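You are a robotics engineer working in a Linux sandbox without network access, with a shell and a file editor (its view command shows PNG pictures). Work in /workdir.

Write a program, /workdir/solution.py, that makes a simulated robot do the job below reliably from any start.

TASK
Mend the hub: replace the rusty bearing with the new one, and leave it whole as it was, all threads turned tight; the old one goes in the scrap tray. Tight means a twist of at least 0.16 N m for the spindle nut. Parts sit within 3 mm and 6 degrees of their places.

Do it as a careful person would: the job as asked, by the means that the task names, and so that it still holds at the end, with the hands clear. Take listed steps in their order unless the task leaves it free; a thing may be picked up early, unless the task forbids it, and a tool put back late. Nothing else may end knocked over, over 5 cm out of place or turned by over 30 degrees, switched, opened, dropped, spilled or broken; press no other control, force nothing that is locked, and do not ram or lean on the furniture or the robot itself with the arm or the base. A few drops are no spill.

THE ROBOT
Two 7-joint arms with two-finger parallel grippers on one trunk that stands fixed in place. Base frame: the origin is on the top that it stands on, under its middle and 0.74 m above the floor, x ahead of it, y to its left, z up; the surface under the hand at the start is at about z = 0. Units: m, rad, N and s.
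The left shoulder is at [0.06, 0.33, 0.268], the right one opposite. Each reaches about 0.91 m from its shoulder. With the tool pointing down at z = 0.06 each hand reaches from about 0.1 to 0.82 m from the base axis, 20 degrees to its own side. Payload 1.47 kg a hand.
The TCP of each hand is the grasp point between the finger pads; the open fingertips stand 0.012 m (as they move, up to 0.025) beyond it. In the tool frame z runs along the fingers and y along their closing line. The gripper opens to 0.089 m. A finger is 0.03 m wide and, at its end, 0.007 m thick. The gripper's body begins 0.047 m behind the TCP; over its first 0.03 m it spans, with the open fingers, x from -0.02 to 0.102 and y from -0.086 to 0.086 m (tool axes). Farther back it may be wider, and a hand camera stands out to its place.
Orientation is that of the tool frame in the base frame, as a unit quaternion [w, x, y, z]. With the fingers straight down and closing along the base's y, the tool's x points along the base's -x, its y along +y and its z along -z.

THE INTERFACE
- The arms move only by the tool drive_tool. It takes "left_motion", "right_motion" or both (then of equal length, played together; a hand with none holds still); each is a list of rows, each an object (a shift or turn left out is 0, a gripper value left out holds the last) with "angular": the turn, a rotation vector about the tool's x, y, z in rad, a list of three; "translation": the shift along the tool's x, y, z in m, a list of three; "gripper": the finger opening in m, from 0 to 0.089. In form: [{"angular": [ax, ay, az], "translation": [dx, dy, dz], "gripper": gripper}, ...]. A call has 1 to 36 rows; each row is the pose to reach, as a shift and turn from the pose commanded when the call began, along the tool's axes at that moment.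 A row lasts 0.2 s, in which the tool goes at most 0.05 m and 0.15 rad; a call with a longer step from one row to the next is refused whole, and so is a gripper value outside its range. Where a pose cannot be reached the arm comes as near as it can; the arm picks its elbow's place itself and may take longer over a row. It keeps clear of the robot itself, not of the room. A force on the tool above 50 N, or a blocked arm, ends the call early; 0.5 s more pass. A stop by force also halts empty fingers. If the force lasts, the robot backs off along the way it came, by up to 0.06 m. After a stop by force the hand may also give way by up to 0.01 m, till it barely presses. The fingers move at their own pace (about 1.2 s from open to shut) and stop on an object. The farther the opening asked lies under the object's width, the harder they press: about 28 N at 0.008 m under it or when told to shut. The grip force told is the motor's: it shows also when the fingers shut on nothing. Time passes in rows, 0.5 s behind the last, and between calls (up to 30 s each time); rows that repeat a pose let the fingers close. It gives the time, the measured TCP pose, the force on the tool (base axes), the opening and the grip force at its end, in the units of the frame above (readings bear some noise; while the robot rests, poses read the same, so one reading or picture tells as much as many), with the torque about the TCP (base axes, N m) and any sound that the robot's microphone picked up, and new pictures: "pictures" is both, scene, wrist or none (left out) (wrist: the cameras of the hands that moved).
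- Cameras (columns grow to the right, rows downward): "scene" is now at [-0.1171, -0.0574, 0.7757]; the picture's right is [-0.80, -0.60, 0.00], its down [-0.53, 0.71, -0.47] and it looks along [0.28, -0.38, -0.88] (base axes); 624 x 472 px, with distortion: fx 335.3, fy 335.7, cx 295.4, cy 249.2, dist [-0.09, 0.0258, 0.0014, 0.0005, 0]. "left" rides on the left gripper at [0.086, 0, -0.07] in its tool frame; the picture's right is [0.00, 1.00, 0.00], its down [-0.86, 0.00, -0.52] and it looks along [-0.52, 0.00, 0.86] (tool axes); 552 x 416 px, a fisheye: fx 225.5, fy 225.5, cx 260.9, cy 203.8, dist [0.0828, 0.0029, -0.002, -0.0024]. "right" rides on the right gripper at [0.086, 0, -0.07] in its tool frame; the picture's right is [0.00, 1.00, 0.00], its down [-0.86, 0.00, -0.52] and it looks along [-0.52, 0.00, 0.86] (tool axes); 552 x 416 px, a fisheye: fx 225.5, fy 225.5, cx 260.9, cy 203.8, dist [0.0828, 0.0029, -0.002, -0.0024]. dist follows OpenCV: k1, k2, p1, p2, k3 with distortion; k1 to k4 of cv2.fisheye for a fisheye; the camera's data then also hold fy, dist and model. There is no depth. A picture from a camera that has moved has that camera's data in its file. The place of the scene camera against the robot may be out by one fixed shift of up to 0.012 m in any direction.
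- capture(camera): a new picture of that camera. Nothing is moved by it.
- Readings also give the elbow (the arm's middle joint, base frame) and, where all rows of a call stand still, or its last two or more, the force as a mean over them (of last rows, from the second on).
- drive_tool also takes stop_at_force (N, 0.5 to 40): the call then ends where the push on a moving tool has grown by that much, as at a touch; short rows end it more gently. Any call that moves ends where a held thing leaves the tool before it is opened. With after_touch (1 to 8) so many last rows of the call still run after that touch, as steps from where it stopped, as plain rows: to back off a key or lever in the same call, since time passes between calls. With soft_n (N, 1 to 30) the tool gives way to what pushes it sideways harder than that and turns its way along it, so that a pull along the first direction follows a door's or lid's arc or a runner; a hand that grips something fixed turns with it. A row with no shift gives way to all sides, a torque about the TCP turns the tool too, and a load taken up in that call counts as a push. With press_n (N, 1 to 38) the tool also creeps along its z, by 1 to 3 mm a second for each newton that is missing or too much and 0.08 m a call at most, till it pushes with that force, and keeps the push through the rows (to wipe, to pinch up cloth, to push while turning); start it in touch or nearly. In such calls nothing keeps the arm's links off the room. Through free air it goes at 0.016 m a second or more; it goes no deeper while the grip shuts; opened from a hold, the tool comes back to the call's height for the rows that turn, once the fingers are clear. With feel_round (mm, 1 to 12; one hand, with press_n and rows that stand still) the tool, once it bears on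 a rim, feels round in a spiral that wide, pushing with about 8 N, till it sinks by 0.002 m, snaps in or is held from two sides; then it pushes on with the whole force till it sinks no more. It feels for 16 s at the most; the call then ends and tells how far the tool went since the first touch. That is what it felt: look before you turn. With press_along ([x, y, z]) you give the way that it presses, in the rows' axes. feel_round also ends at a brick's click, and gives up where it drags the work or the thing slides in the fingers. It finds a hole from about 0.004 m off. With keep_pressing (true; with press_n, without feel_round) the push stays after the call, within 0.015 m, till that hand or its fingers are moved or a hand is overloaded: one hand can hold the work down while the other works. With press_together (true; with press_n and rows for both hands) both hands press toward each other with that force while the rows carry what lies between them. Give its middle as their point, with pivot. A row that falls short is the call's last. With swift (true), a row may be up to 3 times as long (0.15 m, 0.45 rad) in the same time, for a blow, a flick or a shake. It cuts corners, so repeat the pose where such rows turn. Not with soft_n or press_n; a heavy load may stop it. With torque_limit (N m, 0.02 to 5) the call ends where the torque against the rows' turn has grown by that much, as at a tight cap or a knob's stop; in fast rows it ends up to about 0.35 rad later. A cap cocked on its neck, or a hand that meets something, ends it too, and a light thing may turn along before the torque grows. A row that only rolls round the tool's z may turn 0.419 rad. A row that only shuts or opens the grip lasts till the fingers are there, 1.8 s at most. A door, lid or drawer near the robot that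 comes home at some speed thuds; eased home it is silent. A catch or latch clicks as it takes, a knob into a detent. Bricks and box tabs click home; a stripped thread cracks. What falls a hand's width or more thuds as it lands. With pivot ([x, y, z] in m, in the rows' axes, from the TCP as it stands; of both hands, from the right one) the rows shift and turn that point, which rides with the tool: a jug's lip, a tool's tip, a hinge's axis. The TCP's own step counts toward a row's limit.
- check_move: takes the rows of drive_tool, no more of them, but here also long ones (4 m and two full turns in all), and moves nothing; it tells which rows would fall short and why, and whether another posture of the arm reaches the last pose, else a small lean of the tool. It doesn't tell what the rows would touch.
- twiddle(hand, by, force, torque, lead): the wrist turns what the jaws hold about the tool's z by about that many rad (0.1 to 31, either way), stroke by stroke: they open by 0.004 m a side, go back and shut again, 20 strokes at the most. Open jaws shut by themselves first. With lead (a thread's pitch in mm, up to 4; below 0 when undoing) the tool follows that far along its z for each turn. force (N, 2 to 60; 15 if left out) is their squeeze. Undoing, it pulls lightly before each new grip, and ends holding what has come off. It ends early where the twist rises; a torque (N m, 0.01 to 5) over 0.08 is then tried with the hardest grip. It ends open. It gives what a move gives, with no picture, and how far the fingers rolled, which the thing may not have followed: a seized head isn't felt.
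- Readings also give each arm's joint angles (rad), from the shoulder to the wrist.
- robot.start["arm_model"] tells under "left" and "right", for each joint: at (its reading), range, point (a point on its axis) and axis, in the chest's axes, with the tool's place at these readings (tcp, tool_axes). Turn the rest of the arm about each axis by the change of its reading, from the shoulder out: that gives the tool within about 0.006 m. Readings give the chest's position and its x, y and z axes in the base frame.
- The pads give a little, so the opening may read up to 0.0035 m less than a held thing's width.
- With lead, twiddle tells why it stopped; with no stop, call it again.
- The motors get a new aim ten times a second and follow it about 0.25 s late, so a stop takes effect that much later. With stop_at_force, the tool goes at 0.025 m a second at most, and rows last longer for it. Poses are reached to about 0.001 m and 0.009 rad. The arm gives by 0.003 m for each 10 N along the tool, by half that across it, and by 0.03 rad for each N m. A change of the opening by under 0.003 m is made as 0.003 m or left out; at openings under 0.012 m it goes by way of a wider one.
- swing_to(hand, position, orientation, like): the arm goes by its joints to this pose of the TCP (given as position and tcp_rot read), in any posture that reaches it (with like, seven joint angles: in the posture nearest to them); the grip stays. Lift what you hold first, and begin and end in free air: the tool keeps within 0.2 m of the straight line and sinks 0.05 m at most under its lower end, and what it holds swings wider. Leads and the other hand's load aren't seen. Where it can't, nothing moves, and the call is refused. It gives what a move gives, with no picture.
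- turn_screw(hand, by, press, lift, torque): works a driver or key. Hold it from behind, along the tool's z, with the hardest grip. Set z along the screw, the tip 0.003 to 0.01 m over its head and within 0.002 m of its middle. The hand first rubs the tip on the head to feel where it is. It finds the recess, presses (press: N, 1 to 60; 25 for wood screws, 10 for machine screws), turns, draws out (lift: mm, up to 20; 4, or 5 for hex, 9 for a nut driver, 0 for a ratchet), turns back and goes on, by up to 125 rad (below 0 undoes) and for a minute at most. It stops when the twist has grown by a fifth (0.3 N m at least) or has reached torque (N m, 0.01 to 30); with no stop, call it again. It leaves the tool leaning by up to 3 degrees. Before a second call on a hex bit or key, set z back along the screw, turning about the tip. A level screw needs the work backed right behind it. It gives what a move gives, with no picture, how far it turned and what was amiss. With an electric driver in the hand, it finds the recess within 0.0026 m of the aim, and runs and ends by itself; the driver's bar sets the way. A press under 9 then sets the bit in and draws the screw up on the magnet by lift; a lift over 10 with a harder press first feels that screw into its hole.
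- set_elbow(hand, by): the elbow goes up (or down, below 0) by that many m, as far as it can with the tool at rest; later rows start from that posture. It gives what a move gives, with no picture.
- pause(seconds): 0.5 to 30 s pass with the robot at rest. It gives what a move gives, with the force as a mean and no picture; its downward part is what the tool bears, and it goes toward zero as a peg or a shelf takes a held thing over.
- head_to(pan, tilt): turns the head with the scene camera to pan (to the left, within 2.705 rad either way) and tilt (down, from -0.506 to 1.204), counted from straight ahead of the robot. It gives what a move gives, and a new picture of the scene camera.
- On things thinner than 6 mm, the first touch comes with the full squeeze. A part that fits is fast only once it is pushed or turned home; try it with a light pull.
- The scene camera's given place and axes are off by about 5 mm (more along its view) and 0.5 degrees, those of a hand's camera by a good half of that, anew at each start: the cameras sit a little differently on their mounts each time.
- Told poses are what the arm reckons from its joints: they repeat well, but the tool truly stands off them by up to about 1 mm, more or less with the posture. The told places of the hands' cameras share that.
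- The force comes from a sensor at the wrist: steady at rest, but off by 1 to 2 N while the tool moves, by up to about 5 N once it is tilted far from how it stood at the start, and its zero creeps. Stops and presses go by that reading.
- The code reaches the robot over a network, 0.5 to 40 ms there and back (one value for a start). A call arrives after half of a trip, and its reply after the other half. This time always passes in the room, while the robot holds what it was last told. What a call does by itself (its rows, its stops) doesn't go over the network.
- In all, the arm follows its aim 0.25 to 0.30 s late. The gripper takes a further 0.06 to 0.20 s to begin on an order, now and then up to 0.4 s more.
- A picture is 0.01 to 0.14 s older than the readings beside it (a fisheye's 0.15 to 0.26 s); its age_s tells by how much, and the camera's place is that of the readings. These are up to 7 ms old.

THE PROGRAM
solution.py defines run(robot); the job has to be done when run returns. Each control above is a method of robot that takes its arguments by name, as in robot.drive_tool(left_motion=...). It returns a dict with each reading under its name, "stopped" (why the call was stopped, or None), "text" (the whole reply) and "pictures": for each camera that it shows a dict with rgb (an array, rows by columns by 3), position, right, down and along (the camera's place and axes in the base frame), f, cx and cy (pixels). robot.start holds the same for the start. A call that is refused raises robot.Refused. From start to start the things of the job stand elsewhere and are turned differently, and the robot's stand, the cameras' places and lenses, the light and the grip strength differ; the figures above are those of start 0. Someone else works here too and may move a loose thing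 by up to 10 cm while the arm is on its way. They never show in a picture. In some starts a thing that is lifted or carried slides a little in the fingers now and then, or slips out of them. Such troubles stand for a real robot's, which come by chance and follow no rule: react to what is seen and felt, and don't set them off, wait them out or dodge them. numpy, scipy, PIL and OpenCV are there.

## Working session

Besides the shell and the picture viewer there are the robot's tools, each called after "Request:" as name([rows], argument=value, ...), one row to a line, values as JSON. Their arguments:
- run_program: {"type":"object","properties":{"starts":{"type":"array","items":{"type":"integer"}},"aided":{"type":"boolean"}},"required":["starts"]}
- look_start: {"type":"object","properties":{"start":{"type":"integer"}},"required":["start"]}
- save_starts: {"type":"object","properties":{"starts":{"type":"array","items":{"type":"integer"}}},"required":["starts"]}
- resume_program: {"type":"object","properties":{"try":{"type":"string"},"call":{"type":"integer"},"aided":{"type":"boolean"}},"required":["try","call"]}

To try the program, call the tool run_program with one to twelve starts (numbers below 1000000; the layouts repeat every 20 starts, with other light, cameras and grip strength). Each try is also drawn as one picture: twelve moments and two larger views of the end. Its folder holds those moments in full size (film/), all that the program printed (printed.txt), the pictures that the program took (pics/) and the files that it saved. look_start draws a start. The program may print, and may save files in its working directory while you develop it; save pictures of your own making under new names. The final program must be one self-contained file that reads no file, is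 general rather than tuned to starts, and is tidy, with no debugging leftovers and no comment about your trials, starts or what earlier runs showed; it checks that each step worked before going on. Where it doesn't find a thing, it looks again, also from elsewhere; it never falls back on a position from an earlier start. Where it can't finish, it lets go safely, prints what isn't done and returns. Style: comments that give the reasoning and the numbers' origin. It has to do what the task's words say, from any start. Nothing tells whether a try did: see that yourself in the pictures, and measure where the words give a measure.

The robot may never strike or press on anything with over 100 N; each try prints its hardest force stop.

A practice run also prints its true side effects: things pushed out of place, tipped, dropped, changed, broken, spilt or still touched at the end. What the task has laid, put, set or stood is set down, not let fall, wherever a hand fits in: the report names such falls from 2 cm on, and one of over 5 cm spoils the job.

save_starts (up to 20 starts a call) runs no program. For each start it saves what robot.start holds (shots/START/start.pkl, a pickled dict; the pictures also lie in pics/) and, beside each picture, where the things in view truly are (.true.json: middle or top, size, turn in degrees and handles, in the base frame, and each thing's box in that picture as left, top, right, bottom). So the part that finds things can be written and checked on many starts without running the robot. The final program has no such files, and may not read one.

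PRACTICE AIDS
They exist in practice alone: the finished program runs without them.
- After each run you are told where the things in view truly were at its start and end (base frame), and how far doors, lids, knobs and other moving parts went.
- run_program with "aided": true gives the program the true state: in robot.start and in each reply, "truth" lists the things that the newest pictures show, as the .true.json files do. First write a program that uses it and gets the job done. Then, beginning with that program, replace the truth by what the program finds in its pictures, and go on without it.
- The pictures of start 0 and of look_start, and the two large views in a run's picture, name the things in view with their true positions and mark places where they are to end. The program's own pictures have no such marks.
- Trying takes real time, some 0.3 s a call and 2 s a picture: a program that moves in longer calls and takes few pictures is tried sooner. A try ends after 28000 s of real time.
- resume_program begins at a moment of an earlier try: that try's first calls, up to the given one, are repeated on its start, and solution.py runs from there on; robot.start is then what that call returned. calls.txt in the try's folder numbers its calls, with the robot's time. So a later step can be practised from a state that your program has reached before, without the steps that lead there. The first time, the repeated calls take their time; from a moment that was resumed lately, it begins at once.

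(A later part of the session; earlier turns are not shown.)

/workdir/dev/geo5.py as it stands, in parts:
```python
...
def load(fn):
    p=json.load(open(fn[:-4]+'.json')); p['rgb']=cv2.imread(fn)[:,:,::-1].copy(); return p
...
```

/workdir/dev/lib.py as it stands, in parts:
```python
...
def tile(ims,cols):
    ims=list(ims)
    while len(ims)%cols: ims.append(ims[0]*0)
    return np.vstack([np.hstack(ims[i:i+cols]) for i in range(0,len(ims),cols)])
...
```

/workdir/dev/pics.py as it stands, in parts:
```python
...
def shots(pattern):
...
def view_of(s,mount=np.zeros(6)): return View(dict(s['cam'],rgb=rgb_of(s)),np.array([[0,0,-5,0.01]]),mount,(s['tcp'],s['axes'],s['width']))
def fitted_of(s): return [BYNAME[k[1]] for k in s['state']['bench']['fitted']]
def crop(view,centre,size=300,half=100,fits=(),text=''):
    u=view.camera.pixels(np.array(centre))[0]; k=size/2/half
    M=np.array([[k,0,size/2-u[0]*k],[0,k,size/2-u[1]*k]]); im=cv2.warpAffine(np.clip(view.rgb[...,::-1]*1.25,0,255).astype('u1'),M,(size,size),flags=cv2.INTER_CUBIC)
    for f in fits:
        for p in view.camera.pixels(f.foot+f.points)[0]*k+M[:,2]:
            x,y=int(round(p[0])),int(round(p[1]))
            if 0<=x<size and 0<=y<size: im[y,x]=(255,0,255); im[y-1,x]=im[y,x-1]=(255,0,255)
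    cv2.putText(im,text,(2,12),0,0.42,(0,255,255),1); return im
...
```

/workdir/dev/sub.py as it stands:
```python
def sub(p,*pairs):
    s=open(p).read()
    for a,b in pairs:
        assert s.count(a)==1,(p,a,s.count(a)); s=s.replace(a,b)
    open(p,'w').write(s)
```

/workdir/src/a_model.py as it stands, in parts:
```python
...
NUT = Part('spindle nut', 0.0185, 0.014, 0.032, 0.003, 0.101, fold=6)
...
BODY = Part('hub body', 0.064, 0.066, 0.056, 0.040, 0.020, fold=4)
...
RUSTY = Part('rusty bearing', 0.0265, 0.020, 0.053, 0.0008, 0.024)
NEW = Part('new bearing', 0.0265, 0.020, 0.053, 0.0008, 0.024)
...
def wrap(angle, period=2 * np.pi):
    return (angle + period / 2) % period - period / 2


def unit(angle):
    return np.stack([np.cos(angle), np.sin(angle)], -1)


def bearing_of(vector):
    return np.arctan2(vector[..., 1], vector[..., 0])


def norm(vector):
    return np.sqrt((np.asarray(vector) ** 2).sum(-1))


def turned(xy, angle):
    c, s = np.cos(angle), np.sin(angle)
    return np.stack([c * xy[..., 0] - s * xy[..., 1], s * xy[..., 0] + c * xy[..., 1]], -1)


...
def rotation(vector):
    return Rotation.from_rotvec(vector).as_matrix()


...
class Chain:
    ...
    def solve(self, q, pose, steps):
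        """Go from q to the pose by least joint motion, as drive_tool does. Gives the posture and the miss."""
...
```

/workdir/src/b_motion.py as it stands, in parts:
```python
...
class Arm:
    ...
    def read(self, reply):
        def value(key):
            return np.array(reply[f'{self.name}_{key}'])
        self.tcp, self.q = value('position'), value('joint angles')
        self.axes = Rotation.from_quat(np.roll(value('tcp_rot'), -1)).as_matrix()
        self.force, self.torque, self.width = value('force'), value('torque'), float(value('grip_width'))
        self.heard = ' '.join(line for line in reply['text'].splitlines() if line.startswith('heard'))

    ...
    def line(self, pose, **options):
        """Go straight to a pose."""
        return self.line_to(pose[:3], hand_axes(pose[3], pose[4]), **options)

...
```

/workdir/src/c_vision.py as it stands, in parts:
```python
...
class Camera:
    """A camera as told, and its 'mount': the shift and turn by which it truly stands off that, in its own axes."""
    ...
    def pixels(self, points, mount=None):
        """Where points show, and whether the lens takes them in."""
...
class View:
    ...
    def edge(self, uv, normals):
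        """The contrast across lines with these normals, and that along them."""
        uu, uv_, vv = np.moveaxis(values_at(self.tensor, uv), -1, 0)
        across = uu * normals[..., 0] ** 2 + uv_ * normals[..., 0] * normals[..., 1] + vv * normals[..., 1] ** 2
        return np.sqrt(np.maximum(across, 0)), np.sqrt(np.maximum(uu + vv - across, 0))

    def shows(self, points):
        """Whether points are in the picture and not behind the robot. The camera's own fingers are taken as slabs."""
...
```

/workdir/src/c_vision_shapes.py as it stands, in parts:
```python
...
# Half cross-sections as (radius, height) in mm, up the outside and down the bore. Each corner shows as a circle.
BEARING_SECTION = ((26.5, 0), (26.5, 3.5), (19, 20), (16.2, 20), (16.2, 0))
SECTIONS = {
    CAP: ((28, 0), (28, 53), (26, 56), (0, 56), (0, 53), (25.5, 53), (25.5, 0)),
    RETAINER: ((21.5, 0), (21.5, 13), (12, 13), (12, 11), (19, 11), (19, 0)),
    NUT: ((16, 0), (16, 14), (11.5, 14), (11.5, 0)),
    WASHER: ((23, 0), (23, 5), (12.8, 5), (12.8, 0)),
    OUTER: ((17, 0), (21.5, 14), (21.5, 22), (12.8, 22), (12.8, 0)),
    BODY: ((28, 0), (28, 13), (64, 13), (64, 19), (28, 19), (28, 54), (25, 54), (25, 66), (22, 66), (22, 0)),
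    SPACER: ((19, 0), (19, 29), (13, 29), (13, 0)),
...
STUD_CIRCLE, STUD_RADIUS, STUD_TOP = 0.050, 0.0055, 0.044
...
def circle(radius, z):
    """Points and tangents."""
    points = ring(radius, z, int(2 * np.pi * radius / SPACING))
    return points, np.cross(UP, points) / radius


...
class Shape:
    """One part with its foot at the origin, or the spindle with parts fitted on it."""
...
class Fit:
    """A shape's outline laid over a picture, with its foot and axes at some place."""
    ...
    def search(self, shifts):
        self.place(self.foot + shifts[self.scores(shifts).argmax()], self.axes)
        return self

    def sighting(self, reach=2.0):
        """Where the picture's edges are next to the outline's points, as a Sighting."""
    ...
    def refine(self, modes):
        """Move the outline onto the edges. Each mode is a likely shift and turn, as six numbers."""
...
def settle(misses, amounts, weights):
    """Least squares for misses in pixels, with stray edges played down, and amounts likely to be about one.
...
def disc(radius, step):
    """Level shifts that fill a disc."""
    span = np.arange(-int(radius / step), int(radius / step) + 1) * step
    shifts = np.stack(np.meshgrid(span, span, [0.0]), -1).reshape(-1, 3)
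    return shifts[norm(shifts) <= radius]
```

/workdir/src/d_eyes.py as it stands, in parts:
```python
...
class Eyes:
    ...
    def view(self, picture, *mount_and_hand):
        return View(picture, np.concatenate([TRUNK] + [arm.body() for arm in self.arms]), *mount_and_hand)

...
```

View /workdir/pics/m.png

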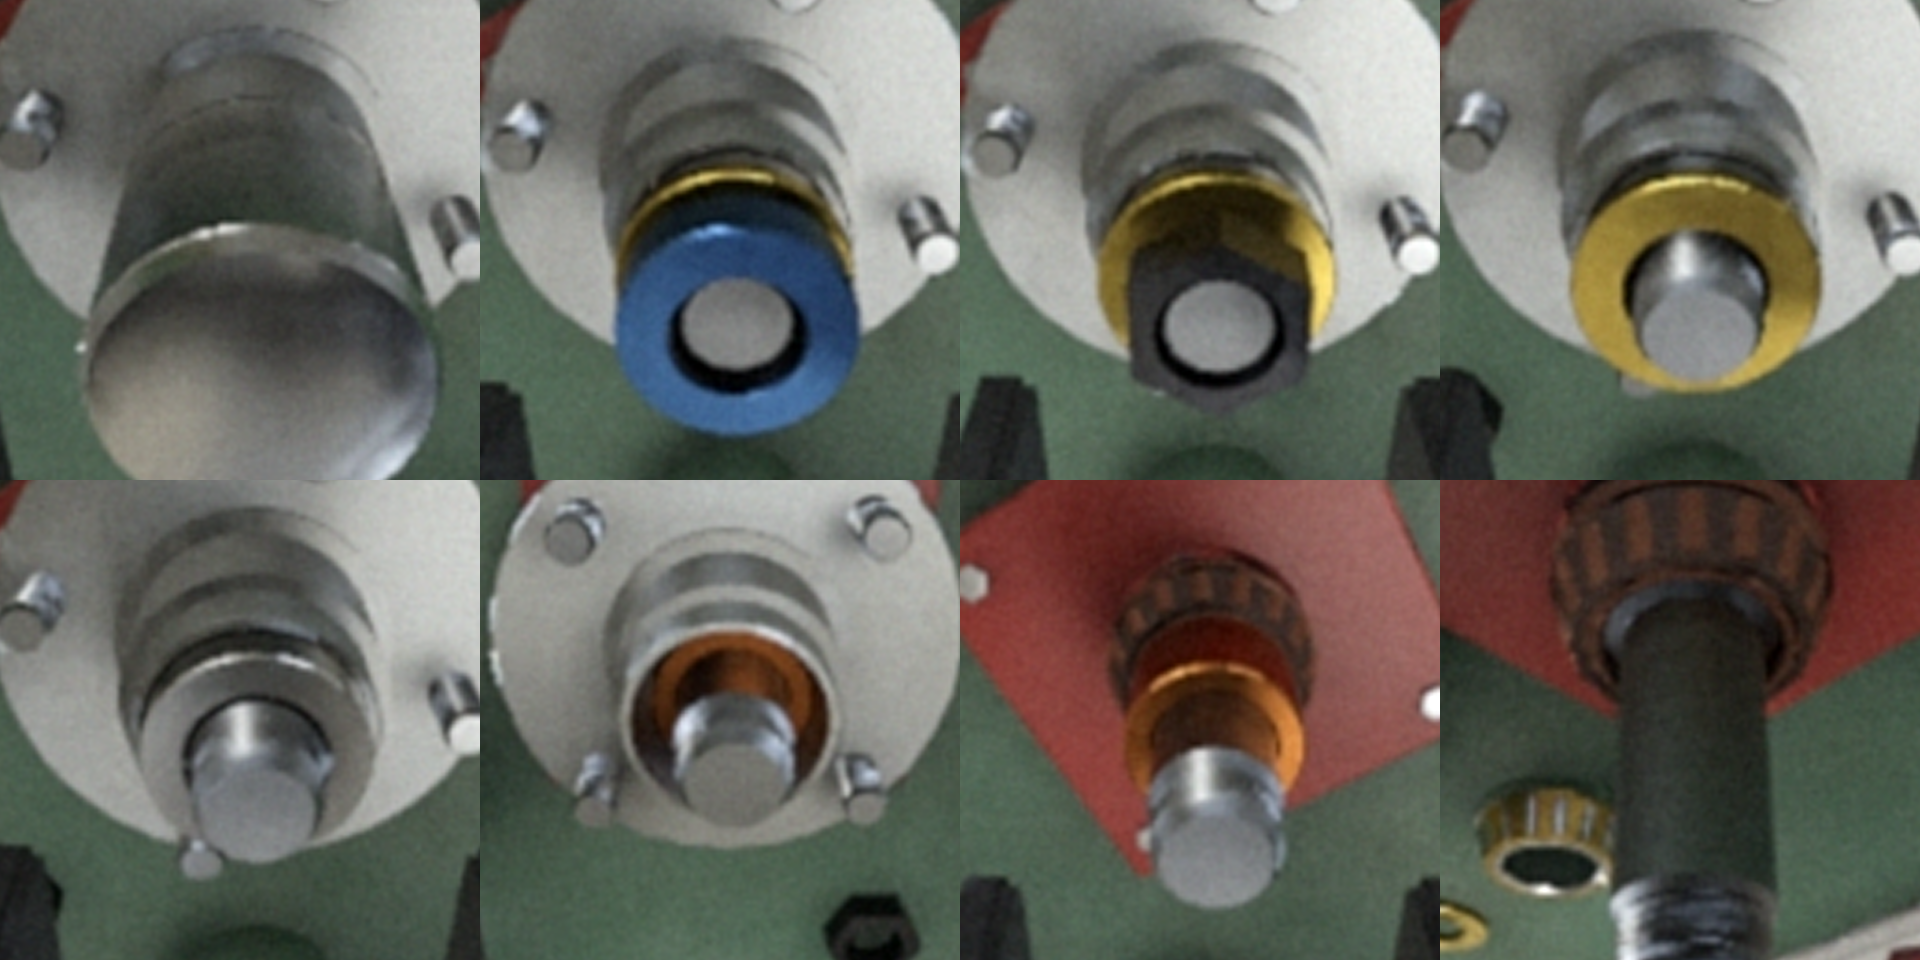

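```bash
cd /workdir && cat > dev/f2.py <<'E'
"""Calibrate each run on its hub views; saves dev/cal.pkl"""
exec(open('/workdir/dev/pics.py').read().split("if __name__")[0])
XYZ=np.c_[np.eye(3)*0.004,np.zeros((3,3))]
SPREAD=np.r_[0.01,0.01,0.0005,0.002,0.002,0.002,[np.radians(0.25)]*3]
def hub_shots(run,refit=False):
    return [s for s in shots(run) if 'locate_hub' in s['where'] or ('check_top' in s['where'] and (refit or 'take_off' in s['where']))]
def calibrate(S,rounds=2,foot0=None):
    b=S[-1]['state']['bench']; hub=np.r_[b['hub'],0]; a=np.zeros(9); spins={BODY:b['plate'],NUT:b['plate']+np.pi/6}
    for k in range(rounds):
        x=a*SPREAD; seen=[]
        for s in S:
            f=Fit(view_of(s,x[3:]),Shape(fitted_of(s),True),hub+x[:3],spins=spins)
            if not k: f.search(disc(0.008,0.0008)).refine(XYZ)
            seen.append(f.sighting(1.5))
        def misses(a):
            x=a*SPREAD; return np.concatenate([s.misses(hub+x[:3],mount=x[3:]) for s in seen])
        w=np.concatenate([s.weights for s in seen]); a=settle(misses,a,w)
    x=a*SPREAD; m=misses(a)
    return hub+x[:3],x[3:],np.sqrt((w*m**2).sum()/w.sum())
if __name__=='__main__':
    cal={}
    for d in sorted(glob.glob('/workdir/runs/028_*'))+sorted(glob.glob('/workdir/runs/022_*')):
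        run=d.split('/')[-1]; S=hub_shots(run)
        if len(S)<5: continue
        foot,mount,rms=calibrate(S,3); cal[run]=foot,mount,S[0]['hand']
        f4,m4,_=calibrate([s for s in S if 'locate_hub' in s['where']],3)
        print(run,S[0]['hand'],len(S),((foot-np.r_[S[-1]['state']['bench']['hub'],0])*1000).round(1),(mount[:3]*1000).round(1),np.degrees(mount[3:]).round(2),'%.2f'%rms,'| first only',((f4-foot)*1000).round(1),((m4-mount)[:3]*1000).round(1),np.degrees((m4-mount)[3:]).round(2))
    pickle.dump(cal,open('/workdir/dev/cal.pkl','wb'))
E
python3 dev/f2.py
```

```text
028_start1 right 10 [-0.2 -0.6  0.1] [-1.4  1.6  0.2] [-0.02  0.18  0.1 ] 0.79 | first only [ 0.1 -0.6 -0.3] [ 1.2  2.6 -2. ] [ 0.25 -0.23 -0.12]
028_start10 left 12 [1.1 1.5 0.3] [-2.6  2.6  1.6] [ 0.46  0.15 -0.01] 0.71 | first only [ 0.3  0.  -0.4] [ 0.5  1.2 -1.9] [ 0.03 -0.14  0.04]
028_start11 right 11 [-1.2  1.5 -0.1] [1.3 2.1 0.1] [0.98 0.22 0.16] 0.70 | first only [ 0.1 -0.1 -0.1] [ 0.2 -0.3 -1.7] [-0.31 -0.07 -0.1 ]
028_start12 left 13 [0.8 1.2 0.6] [-2.2  1.4  3.3] [0.34 0.28 0.38] 0.72 | first only [-0.1  0.1 -0.6] [ 0.1  1.1 -1.9] [ 0.07 -0.03 -0.24]
028_start13 right 12 [-0.4 -0.8  0.1] [ 1.2  1.5 -0.9] [0.15 0.36 0.06] 0.71 | first only [-0.  -0.2 -0.3] [ 0.8  1.7 -1.8] [ 0.16 -0.26 -0.08]
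028_start14 left 12 [-0.6 -0.4  0.4] [1.9 2.2 0.6] [0.37 0.17 0.25] 0.68 | first only [ 0.   0.1 -0.5] [-0.3  1.1 -1.5] [ 0.08  0.1  -0.19]
028_start2 left 12 [-0.2  0.8  0.4] [1.4 4.  3.1] [ 0.3  -0.16  0.07] 0.76 | first only [-0.1  0.  -0.5] [-0.3  0.5 -1.4] [-0.02  0.12 -0.08]
028_start3 left 12 [-1.  -0.2  0.3] [-2.6  3.5  6. ] [ 0.41  0.25 -0.03] 0.72 | first only [-0.2  0.  -0.2] [ 0.7  0.3 -1.9] [-0.19 -0.22  0.03]
028_start5 right 12 [-0.3 -1.5  0.2] [-1.6  3.2  2.9] [0.8  0.17 0.01] 0.72 | first only [ 0.  -0.4 -0.3] [ 0.4  0.5 -2.1] [-0.21 -0.07  0.03]
028_start6 left 13 [-0.3  1.   0.1] [-1.8  2.6 -0.2] [0.43 0.14 0.18] 0.68 | first only [ 0.   0.1 -0.2] [ 0.2  0.1 -1.2] [-0.08 -0.04 -0.14]
028_start8 left 12 [ 0.  -0.6  0.2] [ 0.3  0.9 -2. ] [-0.05  0.17  0.06] 0.67 | first only [-0.   0.1 -0.5] [-0.1  2.  -1.1] [0.37 0.01 0.04]
028_start9 left 12 [ 0.6  0.  -0. ] [-0.3  0.2 -2.2] [0.41 0.16 0.29] 0.72 | first only [-0.2 -0.1 -0. ] [-0.1 -1.6  0.3] [-0.25 -0.   -0.21]Traceback (most recent call last):
  File "/workdir/dev/f2.py", line 23, in <module>
    run=d.split('/')[-1]; S=hub_shots(run)
                            ~~~~~~~~~^^^^^
  File "/workdir/dev/f2.py", line 6, in hub_shots
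    return [s for s in shots(run) if 'locate_hub' in s['where'] or ('check_top' in s['where'] and (refit or 'take_off' in s['where']))]
                       ~~~~~^^^^^
  File "<string>", line 16, in shots
KeyError: 'left'
```

```bash
cd /workdir && sed -i "s/+sorted(glob.glob('\/workdir\/runs\/022_\*'))//" dev/f2.py && python3 dev/f2.py >/dev/null; cat > dev/f3.py <<'E'
"""(r,z) edge maps of the hub at each stage"""
exec(open('/workdir/dev/f2.py').read().split("if __name__")[0])
cal=pickle.load(open('/workdir/dev/cal.pkl','rb'))
R=np.arange(5,68,0.4)/1000; Z=np.arange(10,136,0.5)/1000; A=np.arange(48)*2*np.pi/48
def emap(v,foot,axes,shape,R=R,Z=Z):
    r,z,a=np.meshgrid(R,Z,A,indexing='ij'); P=np.stack([r*np.cos(a),r*np.sin(a),z],-1); T=np.stack([-np.sin(a),np.cos(a),0*a],-1)
    eye=(v.camera.position-foot)@axes
    # visibility against a thinned solid, on a coarse grid
    sol=cv2.erode(shape.solid.astype('u1'),np.ones((13,13)))>0
    Pc=P[::4,::4]; rays=Pc+np.multiply.outer(np.arange(0.003,0.11,0.004),(eye-Pc)/norm(eye-Pc)[...,None])
    seen=~sol[np.rint(np.clip(rays[...,2]*4000+20,0,599)).astype(int),np.rint(np.minimum(norm(rays[...,:2])*4000,299)).astype(int)].any(0)
    seen&=v.shows(foot+Pc@axes.T)
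    seen=np.repeat(np.repeat(seen,4,0),4,1)[:len(R),:len(Z)]
    W=foot+P@axes.T; uv=v.camera.pixels(W)[0]; d=v.camera.pixels(W+1e-4*T@axes.T)[0]-uv; n=turned(d/norm(d)[...,None],np.pi/2)
    ac,al=v.edge(uv,n); e=np.maximum(ac-al,0)/(ac+FAINT*2)
    return (e*seen).sum(-1),seen.sum(-1)
def paint(E,N,sections,R=R,Z=Z,k=6,floor=8):
    m=(E/np.maximum(N,floor*N.max()/48)).T[::-1]; im=cv2.applyColorMap(np.clip((m-0.12)/0.5*255,0,255).astype('u1'),cv2.COLORMAP_TURBO)
    dr,dz=R[1]-R[0],Z[1]-Z[0]; w,h=int(len(R)*dr*1000*k),int(len(Z)*dz*1000*k); im=cv2.resize(im,(w,h),interpolation=cv2.INTER_CUBIC)
    px=lambda p:(int((p[0]-R[0]+dr/2)*1000*k),int(h-(p[1]-Z[0]+dz/2)*1000*k))
    for sec in sections:
        for p in sec: cv2.circle(im,px(p),3,(255,255,255),1)
    for r in range(0,70,10): cv2.putText(im,str(r),(px((r/1000,0))[0]-8,h-8),0,0.4,(255,255,255),1); cv2.line(im,(px((r/1000,0))[0],h-5),(px((r/1000,0))[0],h),(255,255,255))
    for z in range(0,140,10): cv2.putText(im,str(z),(w-30,px((0,z/1000))[1]+4),0,0.4,(255,255,255),1); cv2.line(im,(w-5,px((0,z/1000))[1]),(w,px((0,z/1000))[1]),(255,255,255))
    return im
if __name__=='__main__':
    acc={}
    for run,(foot,mount,hand) in cal.items():
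        for s in hub_shots(run,True):
            parts=fitted_of(s); sh=Shape(parts,True); E,N=emap(view_of(s,mount),foot,np.eye(3),sh)
            key=len(parts); a=acc.setdefault(key,[0,0,sh]); a[0]+=E; a[1]+=N
    pickle.dump({k:(a[0],a[1]) for k,a in acc.items()},open('/tmp/emaps.pkl','wb'))
    cv2.imwrite('/workdir/pics/m.png',tile([paint(a[0],a[1],a[2].sections.values()) for k,a in sorted(acc.items(),reverse=True)],4))
E
time python3 dev/f3.py
```

```text
Traceback (most recent call last):
  File "/workdir/dev/f3.py", line 2, in <module>
    exec(open('/workdir/dev/f2.py').read().split("if __name__")[0])
    ~~~~^^^^^^^^^^^^^^^^^^^^^^^^^^^^^^^^^^^^^^^^^^^^^^^^^^^^^^^^^^^
  File "<string>", line 2
    exec(open('/workdir/dev/pics.py').read().split("
                                                   ^
SyntaxError: unterminated string literal (detected at line 2)

real	0m0.034s
user	0m0.030s
sys	0m0.004s
```

View /workdir/pics/m.png

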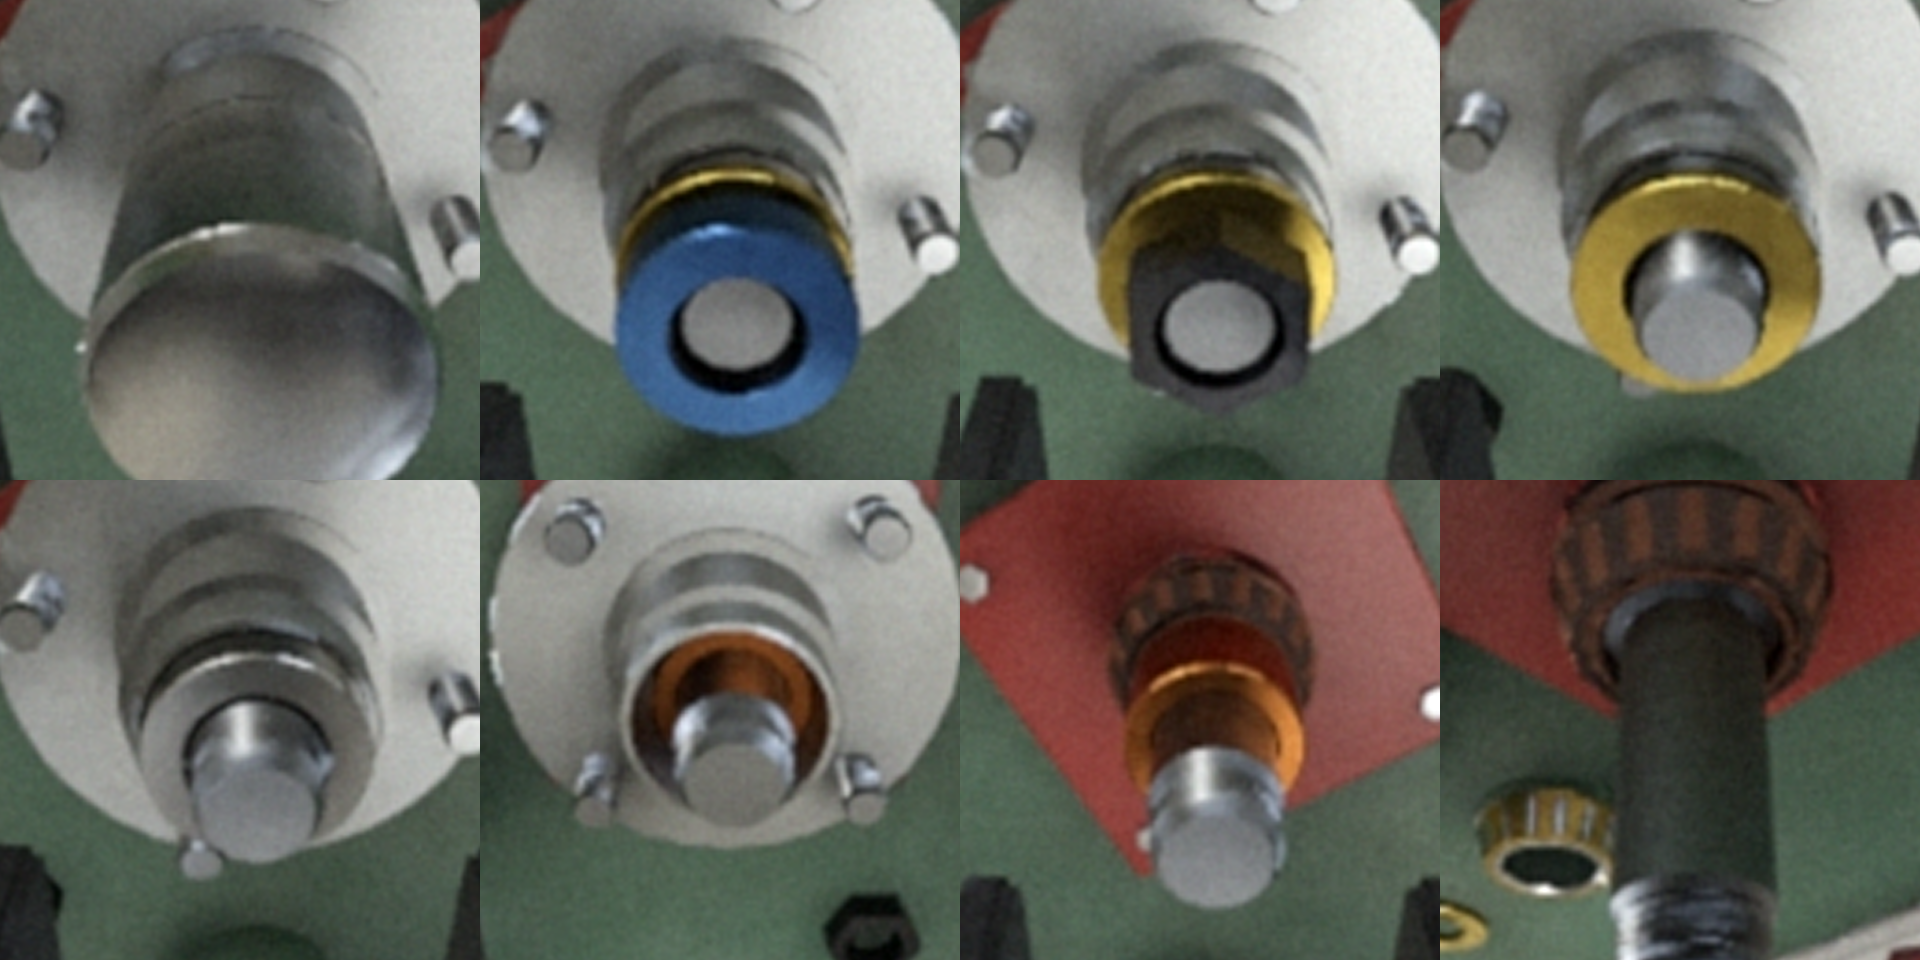

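```bash
cd /workdir && sed -i "s|^exec(open('/workdir/dev/f2.py').*|exec(open('/workdir/dev/f2.py').read().rsplit('\\\\nif __name__',1)[0])|" dev/f3.py && head -3 dev/f3.py && time python3 dev/f3.py
```

```text
"""(r,z) edge maps of the hub at each stage"""
exec(open('/workdir/dev/f2.py').read().rsplit('\nif __name__',1)[0])
cal=pickle.load(open('/workdir/dev/cal.pkl','rb'))
real	2m33.276s
user	2m13.545s
sys	0m21.104s
```

View /workdir/pics/m.png

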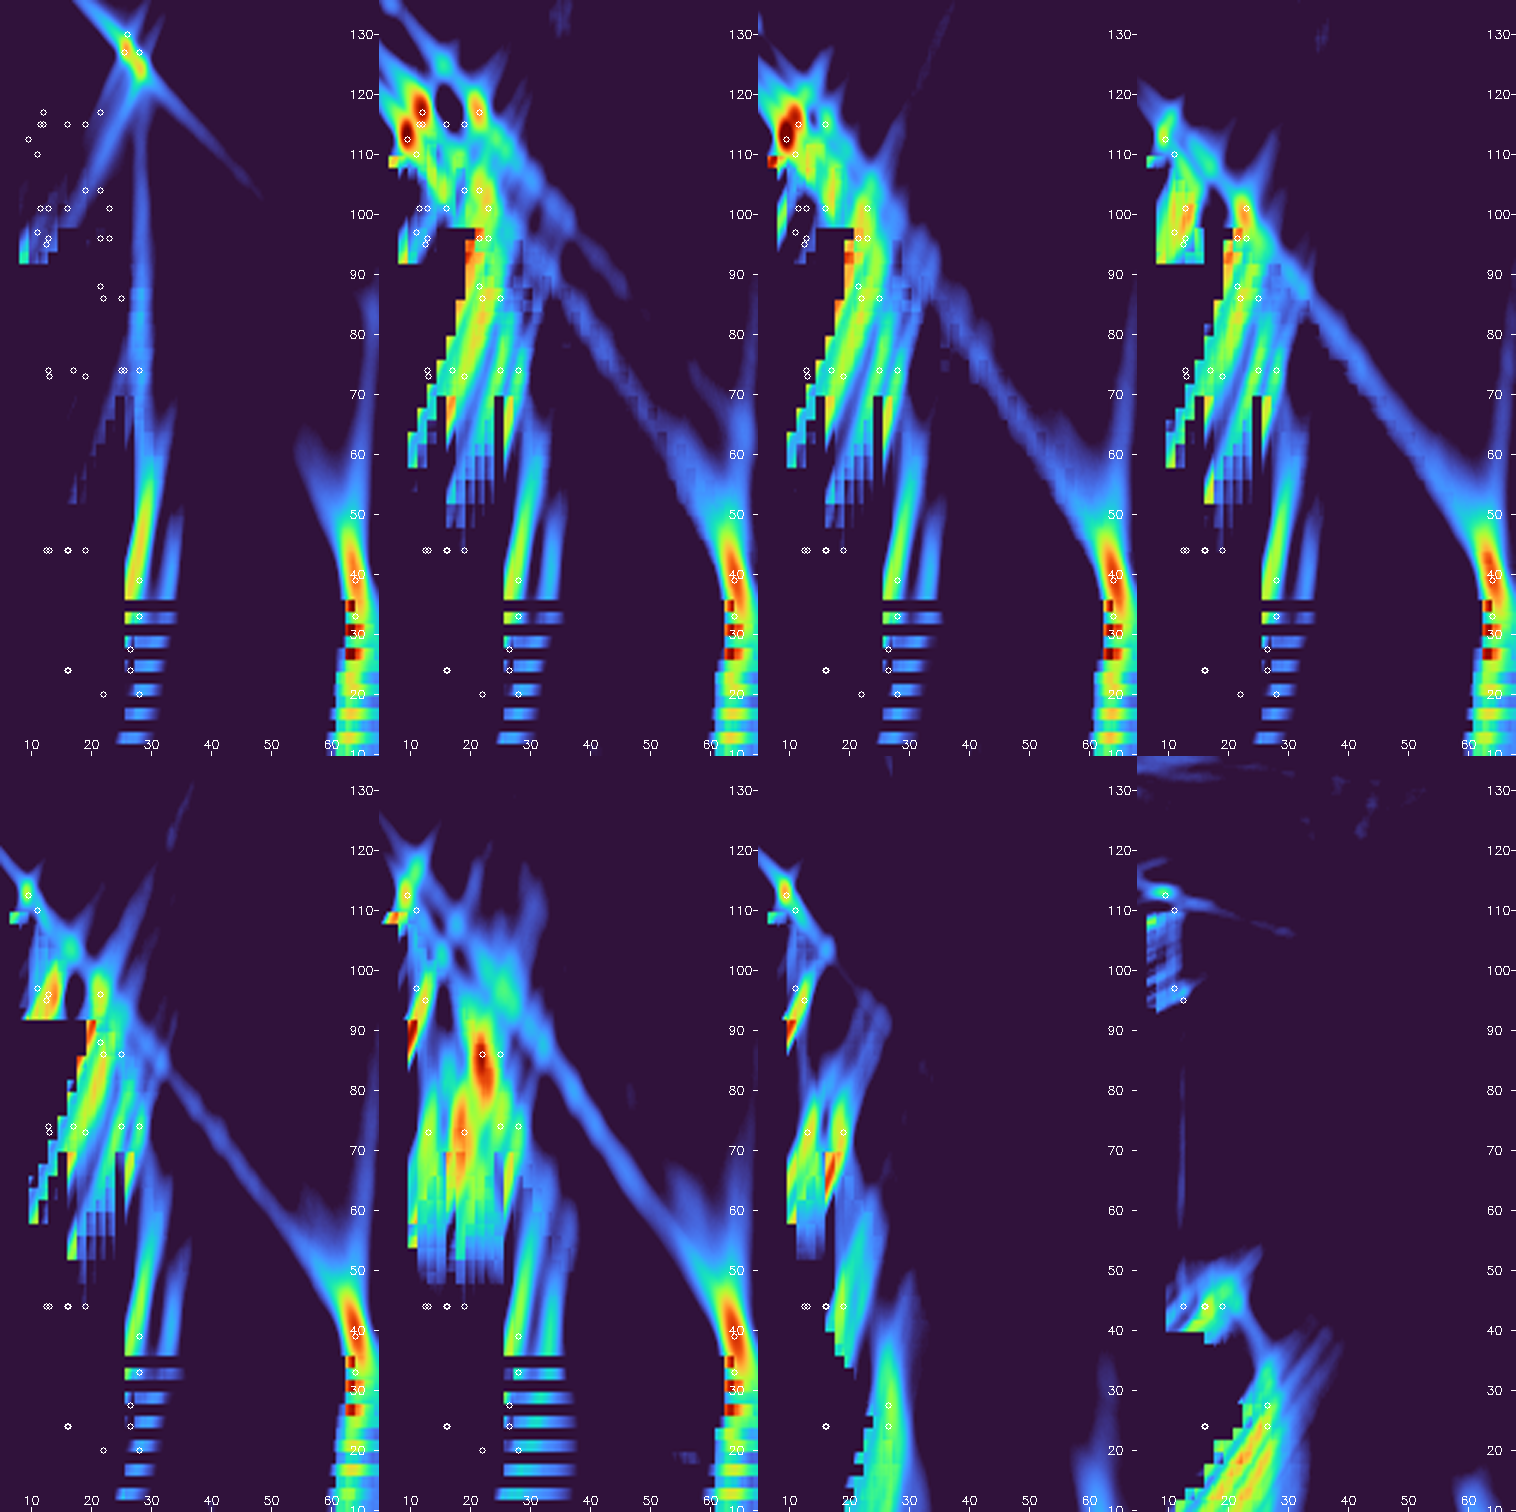

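```bash
cd /workdir && cat > dev/m3.py <<'E'
exec(open('/workdir/dev/pics.py').read().split("if __name__")[0])
ims=[]
for s in shots(sys.argv[1]):
    if 'locate' in s['where'] or ('check_grip' in s['where'] and 'put_on' in s['where']):
        v=view_of(s); p=RUSTY if s['step']=='scrap' else BYNAME[s['step'].split(' ',1)[1]]
        if p in s['truth']: ims.append(('check_grip' in s['where'],crop(v,s['truth'][p]['centre'],320,100 if p is BODY else 60 if 'check_grip' in s['where'] else 45,text=p.name)))
cv2.imwrite('/workdir/pics/m.png',tile([i for k,i in sorted(ims,key=lambda x:x[0])],6))
E
python3 dev/m3.py 028_start3
```

```text
(no output)
```

View /workdir/pics/m.png

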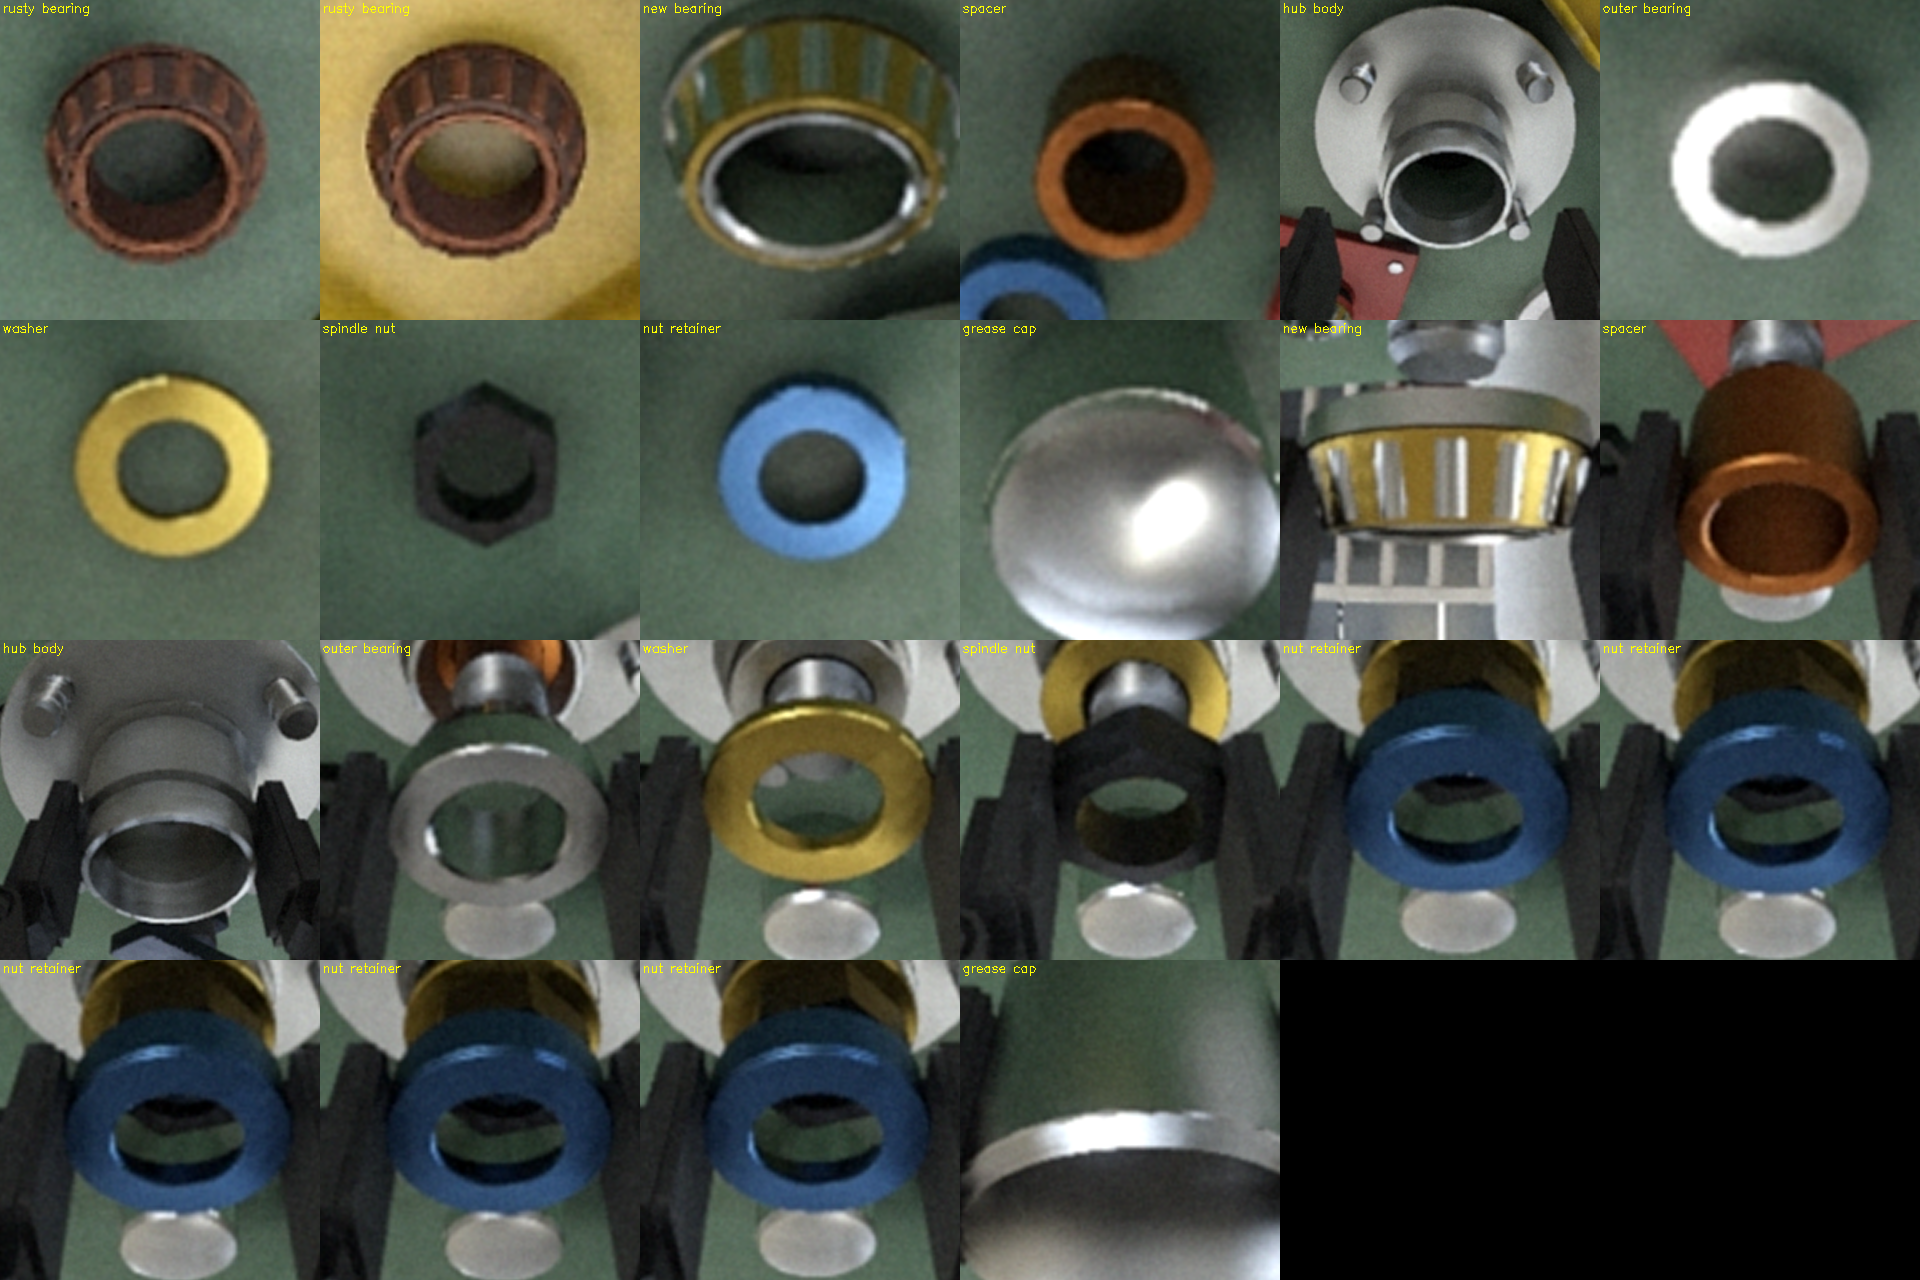

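```bash
cd /workdir && cat > dev/f4.py <<'E'
"""Bundle adjustment of the sections."""
exec(open('/workdir/dev/f2.py').read().rsplit('\nif __name__',1)[0])
cal=pickle.load(open('/workdir/dev/cal.pkl','rb'))
SEC={p:np.array(v,float) for p,v in SECTIONS.items()}; SEC[None]=np.array(SPINDLE_SECTION,float); STUD=np.array([STUD_CIRCLE,STUD_RADIUS,STUD_TOP])*1000
keys=[p for p in SEC if p is not RUSTY]; base={}; n=0
for p in keys: base[p]=n; n+=2*len(SEC[p])
base[RUSTY]=base[NEW]; nstud=n; n+=3; NG=n
def true_axes(t): return rotation([0,0,0])
V=[]
for ri,run in enumerate(cal):
    for s in shots(run):
        if s['hand']!=cal[run][2]: continue
        b=s['state']['bench']
        if 'locate_hub' in s['where'] or ('check_top' in s['where'] and 'take_off' in s['where']):
            V.append(dict(s=s,run=ri,kind='hub',parts=fitted_of(s),foot=cal[run][0],spins={BODY:None,NUT:None}))
        elif 'locate' in s['where'] or ('check_grip' in s['where']):
            p=RUSTY if s['step']=='scrap' else BYNAME[s['step'].split(' ',1)[1]]; t=s['truth'].get(p)
            if not t or t['tilt']>0.6: continue
            V.append(dict(s=s,run=ri,kind='held' if 'check_grip' in s['where'] else 'loose',parts=[p],foot=np.array(t['centre'])-[0,0,p.height/2],spins={p:np.radians(t['yaw']+30*(p is NUT))}))
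    yaw=np.radians(next(v['s']['truth'][BODY]['yaw'] for v in V if v['run']==ri and BODY in v['s']['truth']))
    for v in V:
        if v['run']==ri and v['kind']=='hub': v['spins']={BODY:yaw,NUT:yaw+np.pi/6}
n=NG+9*len(cal)
for v in V:
    v['i']=n; n+=3; v['view']=view_of(v['s']); v['view'].hues=v['view'].rgb=v['view'].rgb[...,:1]*0
sig=np.ones(n)*1.5
for p in keys:
    if p is None: sig[base[p]+1:base[p]+2*len(SEC[p]):2][SEC[p][:,1]==112.5]=0.1; continue
    sig[base[p]+1:base[p]+2*len(SEC[p]):2][(SEC[p][:,1]==0)|(np.abs(SEC[p][:,1]-p.height*1000)<0.01)]=0.15
for ri in range(len(cal)): sig[NG+9*ri:NG+9*ri+9]=[1.5,1.5,0.5,1.8,1.8,1.8,4.4,4.4,4.4]   # mm, mrad
for v in V: sig[v['i']:v['i']+3]={'hub':(0.2,0.2,0.2),'loose':(1,1,0.5),'held':(1,1,0.7)}[v['kind']]
x=np.zeros(n)
for ri,run in enumerate(cal): x[NG+9*ri+3:NG+9*ri+9]=cal[run][1]*1000
def current(p): return SEC[NEW if p is RUSTY else p]+x[base[p]:base[p]+2*len(SEC[p])].reshape(-1,2)
for it in range(7):
    for p in SECTIONS: SECTIONS[p]=current(p)
    SPINDLE_SECTION=current(None); STUD_CIRCLE,STUD_RADIUS,STUD_TOP=(STUD+x[nstud:nstud+3])/1000
    H=np.diag(1/sig**2); g=x/sig**2; tot={}; shapes={}; W=np.zeros(NG); C=np.zeros(NG)
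    for v in V:
        r0=NG+9*v['run']; hub=v['kind']=='hub'; view=v['view']; view.camera=Camera(v['s']['cam'],x[r0+3:r0+9]/1000); cam=view.camera
        sh=shapes.get((tuple(v['parts']),hub)) or shapes.setdefault((tuple(v['parts']),hub),Shape(v['parts'],hub))
        foot=v['foot']+(x[v['i']:v['i']+3]+hub*x[r0:r0+3])/1000
        for p in sh.sections:
            try: f=Fit(view,sh,foot,spins=v['spins'],only=[p])
            except ValueError: continue
            if len(f.points)<3: continue
            se=f.sighting(2.5 if it<2 else 1.75); m=se.misses(foot); P=se.points
            J3=np.stack([se.misses(foot+1e-4*e)-m for e in np.eye(3)],1)*10
            Jm=np.stack([se.misses(foot,mount=cam.mount+1e-4*e)-m for e in np.eye(6)],1)*10
            sec=sh.sections[p]; rr=norm(P[:,:2]); rad=P[:,:2]/rr[:,None]; zz=P[:,2]; Jr=(J3[:,:2]*rad).sum(1)
            if p is NUT:
                k=np.cos(wrap(bearing_of(P[:,:2])-v['spins'][NUT]-np.pi/6,np.pi/3)); o=rr>0.0145; rr=np.where(o,rr*k,rr); Jr=np.where(o,Jr/k,Jr)
            a,b=sec,np.roll(sec,-1,0); q=np.c_[rr,zz][:,None]-a; t=np.clip((q*(b-a)).sum(-1)/((b-a)**2).sum(-1),0,1); d=norm(q-t[...,None]*(b-a)); j=d.argmin(1); e=np.arange(len(P)); t=t[e,j]; on=d[e,j]<3e-4
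            Jg=np.zeros((len(P),2*len(sec)+3))
            for jj,ww in ((j,1-t),((j+1)%len(sec),t)):
                Jg[e,2*jj]+=ww*Jr*on; Jg[e,2*jj+1]+=ww*J3[:,2]*on
            if p is BODY:
                c=unit(v['spins'][BODY]+np.pi/4+np.round((bearing_of(P[:,:2])-v['spins'][BODY]-np.pi/4)/(np.pi/2))*np.pi/2); u=P[:,:2]-c*STUD_CIRCLE; u/=norm(u)[:,None]
                Jg[:,-3:]=np.c_[(J3[:,:2]*c).sum(1),(J3[:,:2]*u).sum(1),J3[:,2]]*~on[:,None]
            idx=np.r_[base[p]+np.arange(2*len(sec)),nstud+np.arange(3),r0+np.arange(9),v['i']+np.arange(3)]
            J=np.c_[Jg,J3*hub,Jm,J3]; w=se.weights/(1+(m/(1.0 if it<3 else 0.6))**2)/4
            H[np.ix_(idx,idx)]+=J.T*w@J; g[idx]+=J.T*w@m
            T=tot.setdefault(v['kind'],[0,0]); T[0]+=(se.weights*m*m).sum(); T[1]+=se.weights.sum()
            vert=np.where(t<0.01,j,np.where(t>0.99,(j+1)%len(sec),-1)); ok=on&(vert>=0)
            np.add.at(W,base[p]+2*vert[ok],(w*4)[ok]); np.add.at(C,base[p]+2*vert[ok],1)
    x-=np.linalg.solve(H,g)
    print(it,{k:round(float(np.sqrt(a/b)),3) for k,(a,b) in tot.items()})
for p in keys: print(p and p.name,' '.join('(%.1f,%.1f)%s'%(*q,'[%.2f]'%(W[base[p]+2*i]/C[base[p]+2*i]) if C[base[p]+2*i]>20 else '') for i,q in enumerate(current(p))))
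print('studs',(STUD+x[nstud:nstud+3]).round(1))
M=x[NG:NG+9*len(cal)].reshape(-1,9); print('mounts mean',M.mean(0).round(1),'sd',M.std(0).round(1))
for k in 'hub','loose','held':
    D=np.array([x[v['i']:v['i']+3] for v in V if v['kind']==k]); print(k,len(D),D.mean(0).round(2),D.std(0).round(2))
pickle.dump({run:(cal[run][0]+M[i,:3]/1000,M[i,3:]/1000,cal[run][2]) for i,run in enumerate(cal)},open('/workdir/dev/cal2.pkl','wb'))
E
cat > /tmp/e.py <<'E'
exec(open('/workdir/dev/sub.py').read())
sub('/workdir/src/c_vision_shapes.py',
("((26.5, 0), (26.5, 3.5), (19, 20), (16.2, 20), (16.2, 0))","((26.5, 0), (26.5, 3.5), (21.5, 18.5), (18.5, 20), (16.2, 20), (16.2, 0))"),
("((28, 0), (28, 53), (26, 56), (0, 56), (0, 53), (25.5, 53), (25.5, 0))","((28, 0), (28, 51), (25.8, 54), (0, 56), (0, 52), (25.5, 50), (25.5, 0))"),
("((28, 0), (28, 13), (64, 13), (64, 19), (28, 19), (28, 54), (25, 54), (25, 66), (22, 66), (22, 0))","((32.5, 0), (32.5, 13), (64, 13), (64, 20), (32.5, 20), (28, 24), (28, 54), (25, 54), (25, 66), (22, 66), (22, 0))"),
)
E
python3 /tmp/e.py; time python3 dev/f4.py
```

```text
0 {'hub': 0.941, 'held': 1.436, 'loose': 1.277}
1 {'hub': 0.848, 'held': 1.283, 'loose': 1.012}
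2 {'hub': 0.648, 'held': 0.86, 'loose': 0.686}
3 {'hub': 0.623, 'held': 0.79, 'loose': 0.655}
4 {'hub': 0.606, 'held': 0.739, 'loose': 0.627}
5 {'hub': 0.606, 'held': 0.7, 'loose': 0.617}
6 {'hub': 0.596, 'held': 0.677, 'loose': 0.608}
grease cap (27.6,-0.0)[0.22] (28.0,49.5)[0.31] (25.8,53.1)[0.49] (-0.0,56.0) (0.0,52.0) (25.5,50.0) (25.6,0.0)
nut retainer (21.0,0.1)[0.36] (21.1,13.0)[0.39] (11.9,13.1)[0.55] (11.9,13.1)[0.55] (19.3,11.1)[0.06] (19.8,-0.1)[0.23]
spindle nut (15.6,0.1)[0.34] (15.8,14.2)[0.33] (11.5,14.2)[0.40] (12.0,0.0)[0.50]
washer (22.1,0.1)[0.33] (22.5,4.7)[0.39] (13.1,5.0)[0.44] (13.8,0.0)[0.32]
outer bearing (17.7,0.0)[0.16] (21.4,10.8)[0.16] (21.4,21.9)[0.40] (13.2,21.9)[0.37] (13.8,0.0)[0.21]
hub body (32.5,-0.0) (32.5,13.0) (63.6,20.4)[0.52] (63.6,20.4)[0.52] (33.1,21.4)[0.26] (27.9,24.5)[0.45] (27.9,53.4)[0.31] (24.5,53.8)[0.42] (23.8,66.0)[0.26] (21.8,65.8)[0.44] (20.5,-0.0)[0.04]
spacer (18.3,0.2)[0.44] (18.5,28.8)[0.42] (12.8,28.9)[0.47] (13.6,0.0)[0.27]
new bearing (25.6,0.2)[0.32] (26.6,2.0)[0.28] (21.6,19.5)[0.21] (16.4,19.9)[0.28] (16.1,20.0)[0.31] (17.6,0.0)[0.28]
None (16.0,24.0) (16.3,44.3)[0.36] (12.4,44.6)[0.23] (12.4,96.1)[0.35] (12.3,96.1)[0.33] (11.0,110.5)[0.25] (9.5,112.7)[0.46] (0.0,112.5) (0.0,24.0)
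studs [50.7  4.9 43.8]
mounts mean [-0.  -0.1 -0.3 -0.5  1.1  2.1  1.5  3.2  1.8] sd [0.1 0.1 0.2 1.6 1.  2.4 3.8 2.4 2.5]
hub 143 [-0. -0. -0.] [0.16 0.17 0.06]
loose 74 [-0.03 -0.22  0.01] [0.73 0.9  0.19]
held 124 [-0.08 -0.05  0.08] [0.58 0.69 0.43]
real	0m39.061s
user	0m43.877s
sys	0m2.133s
```

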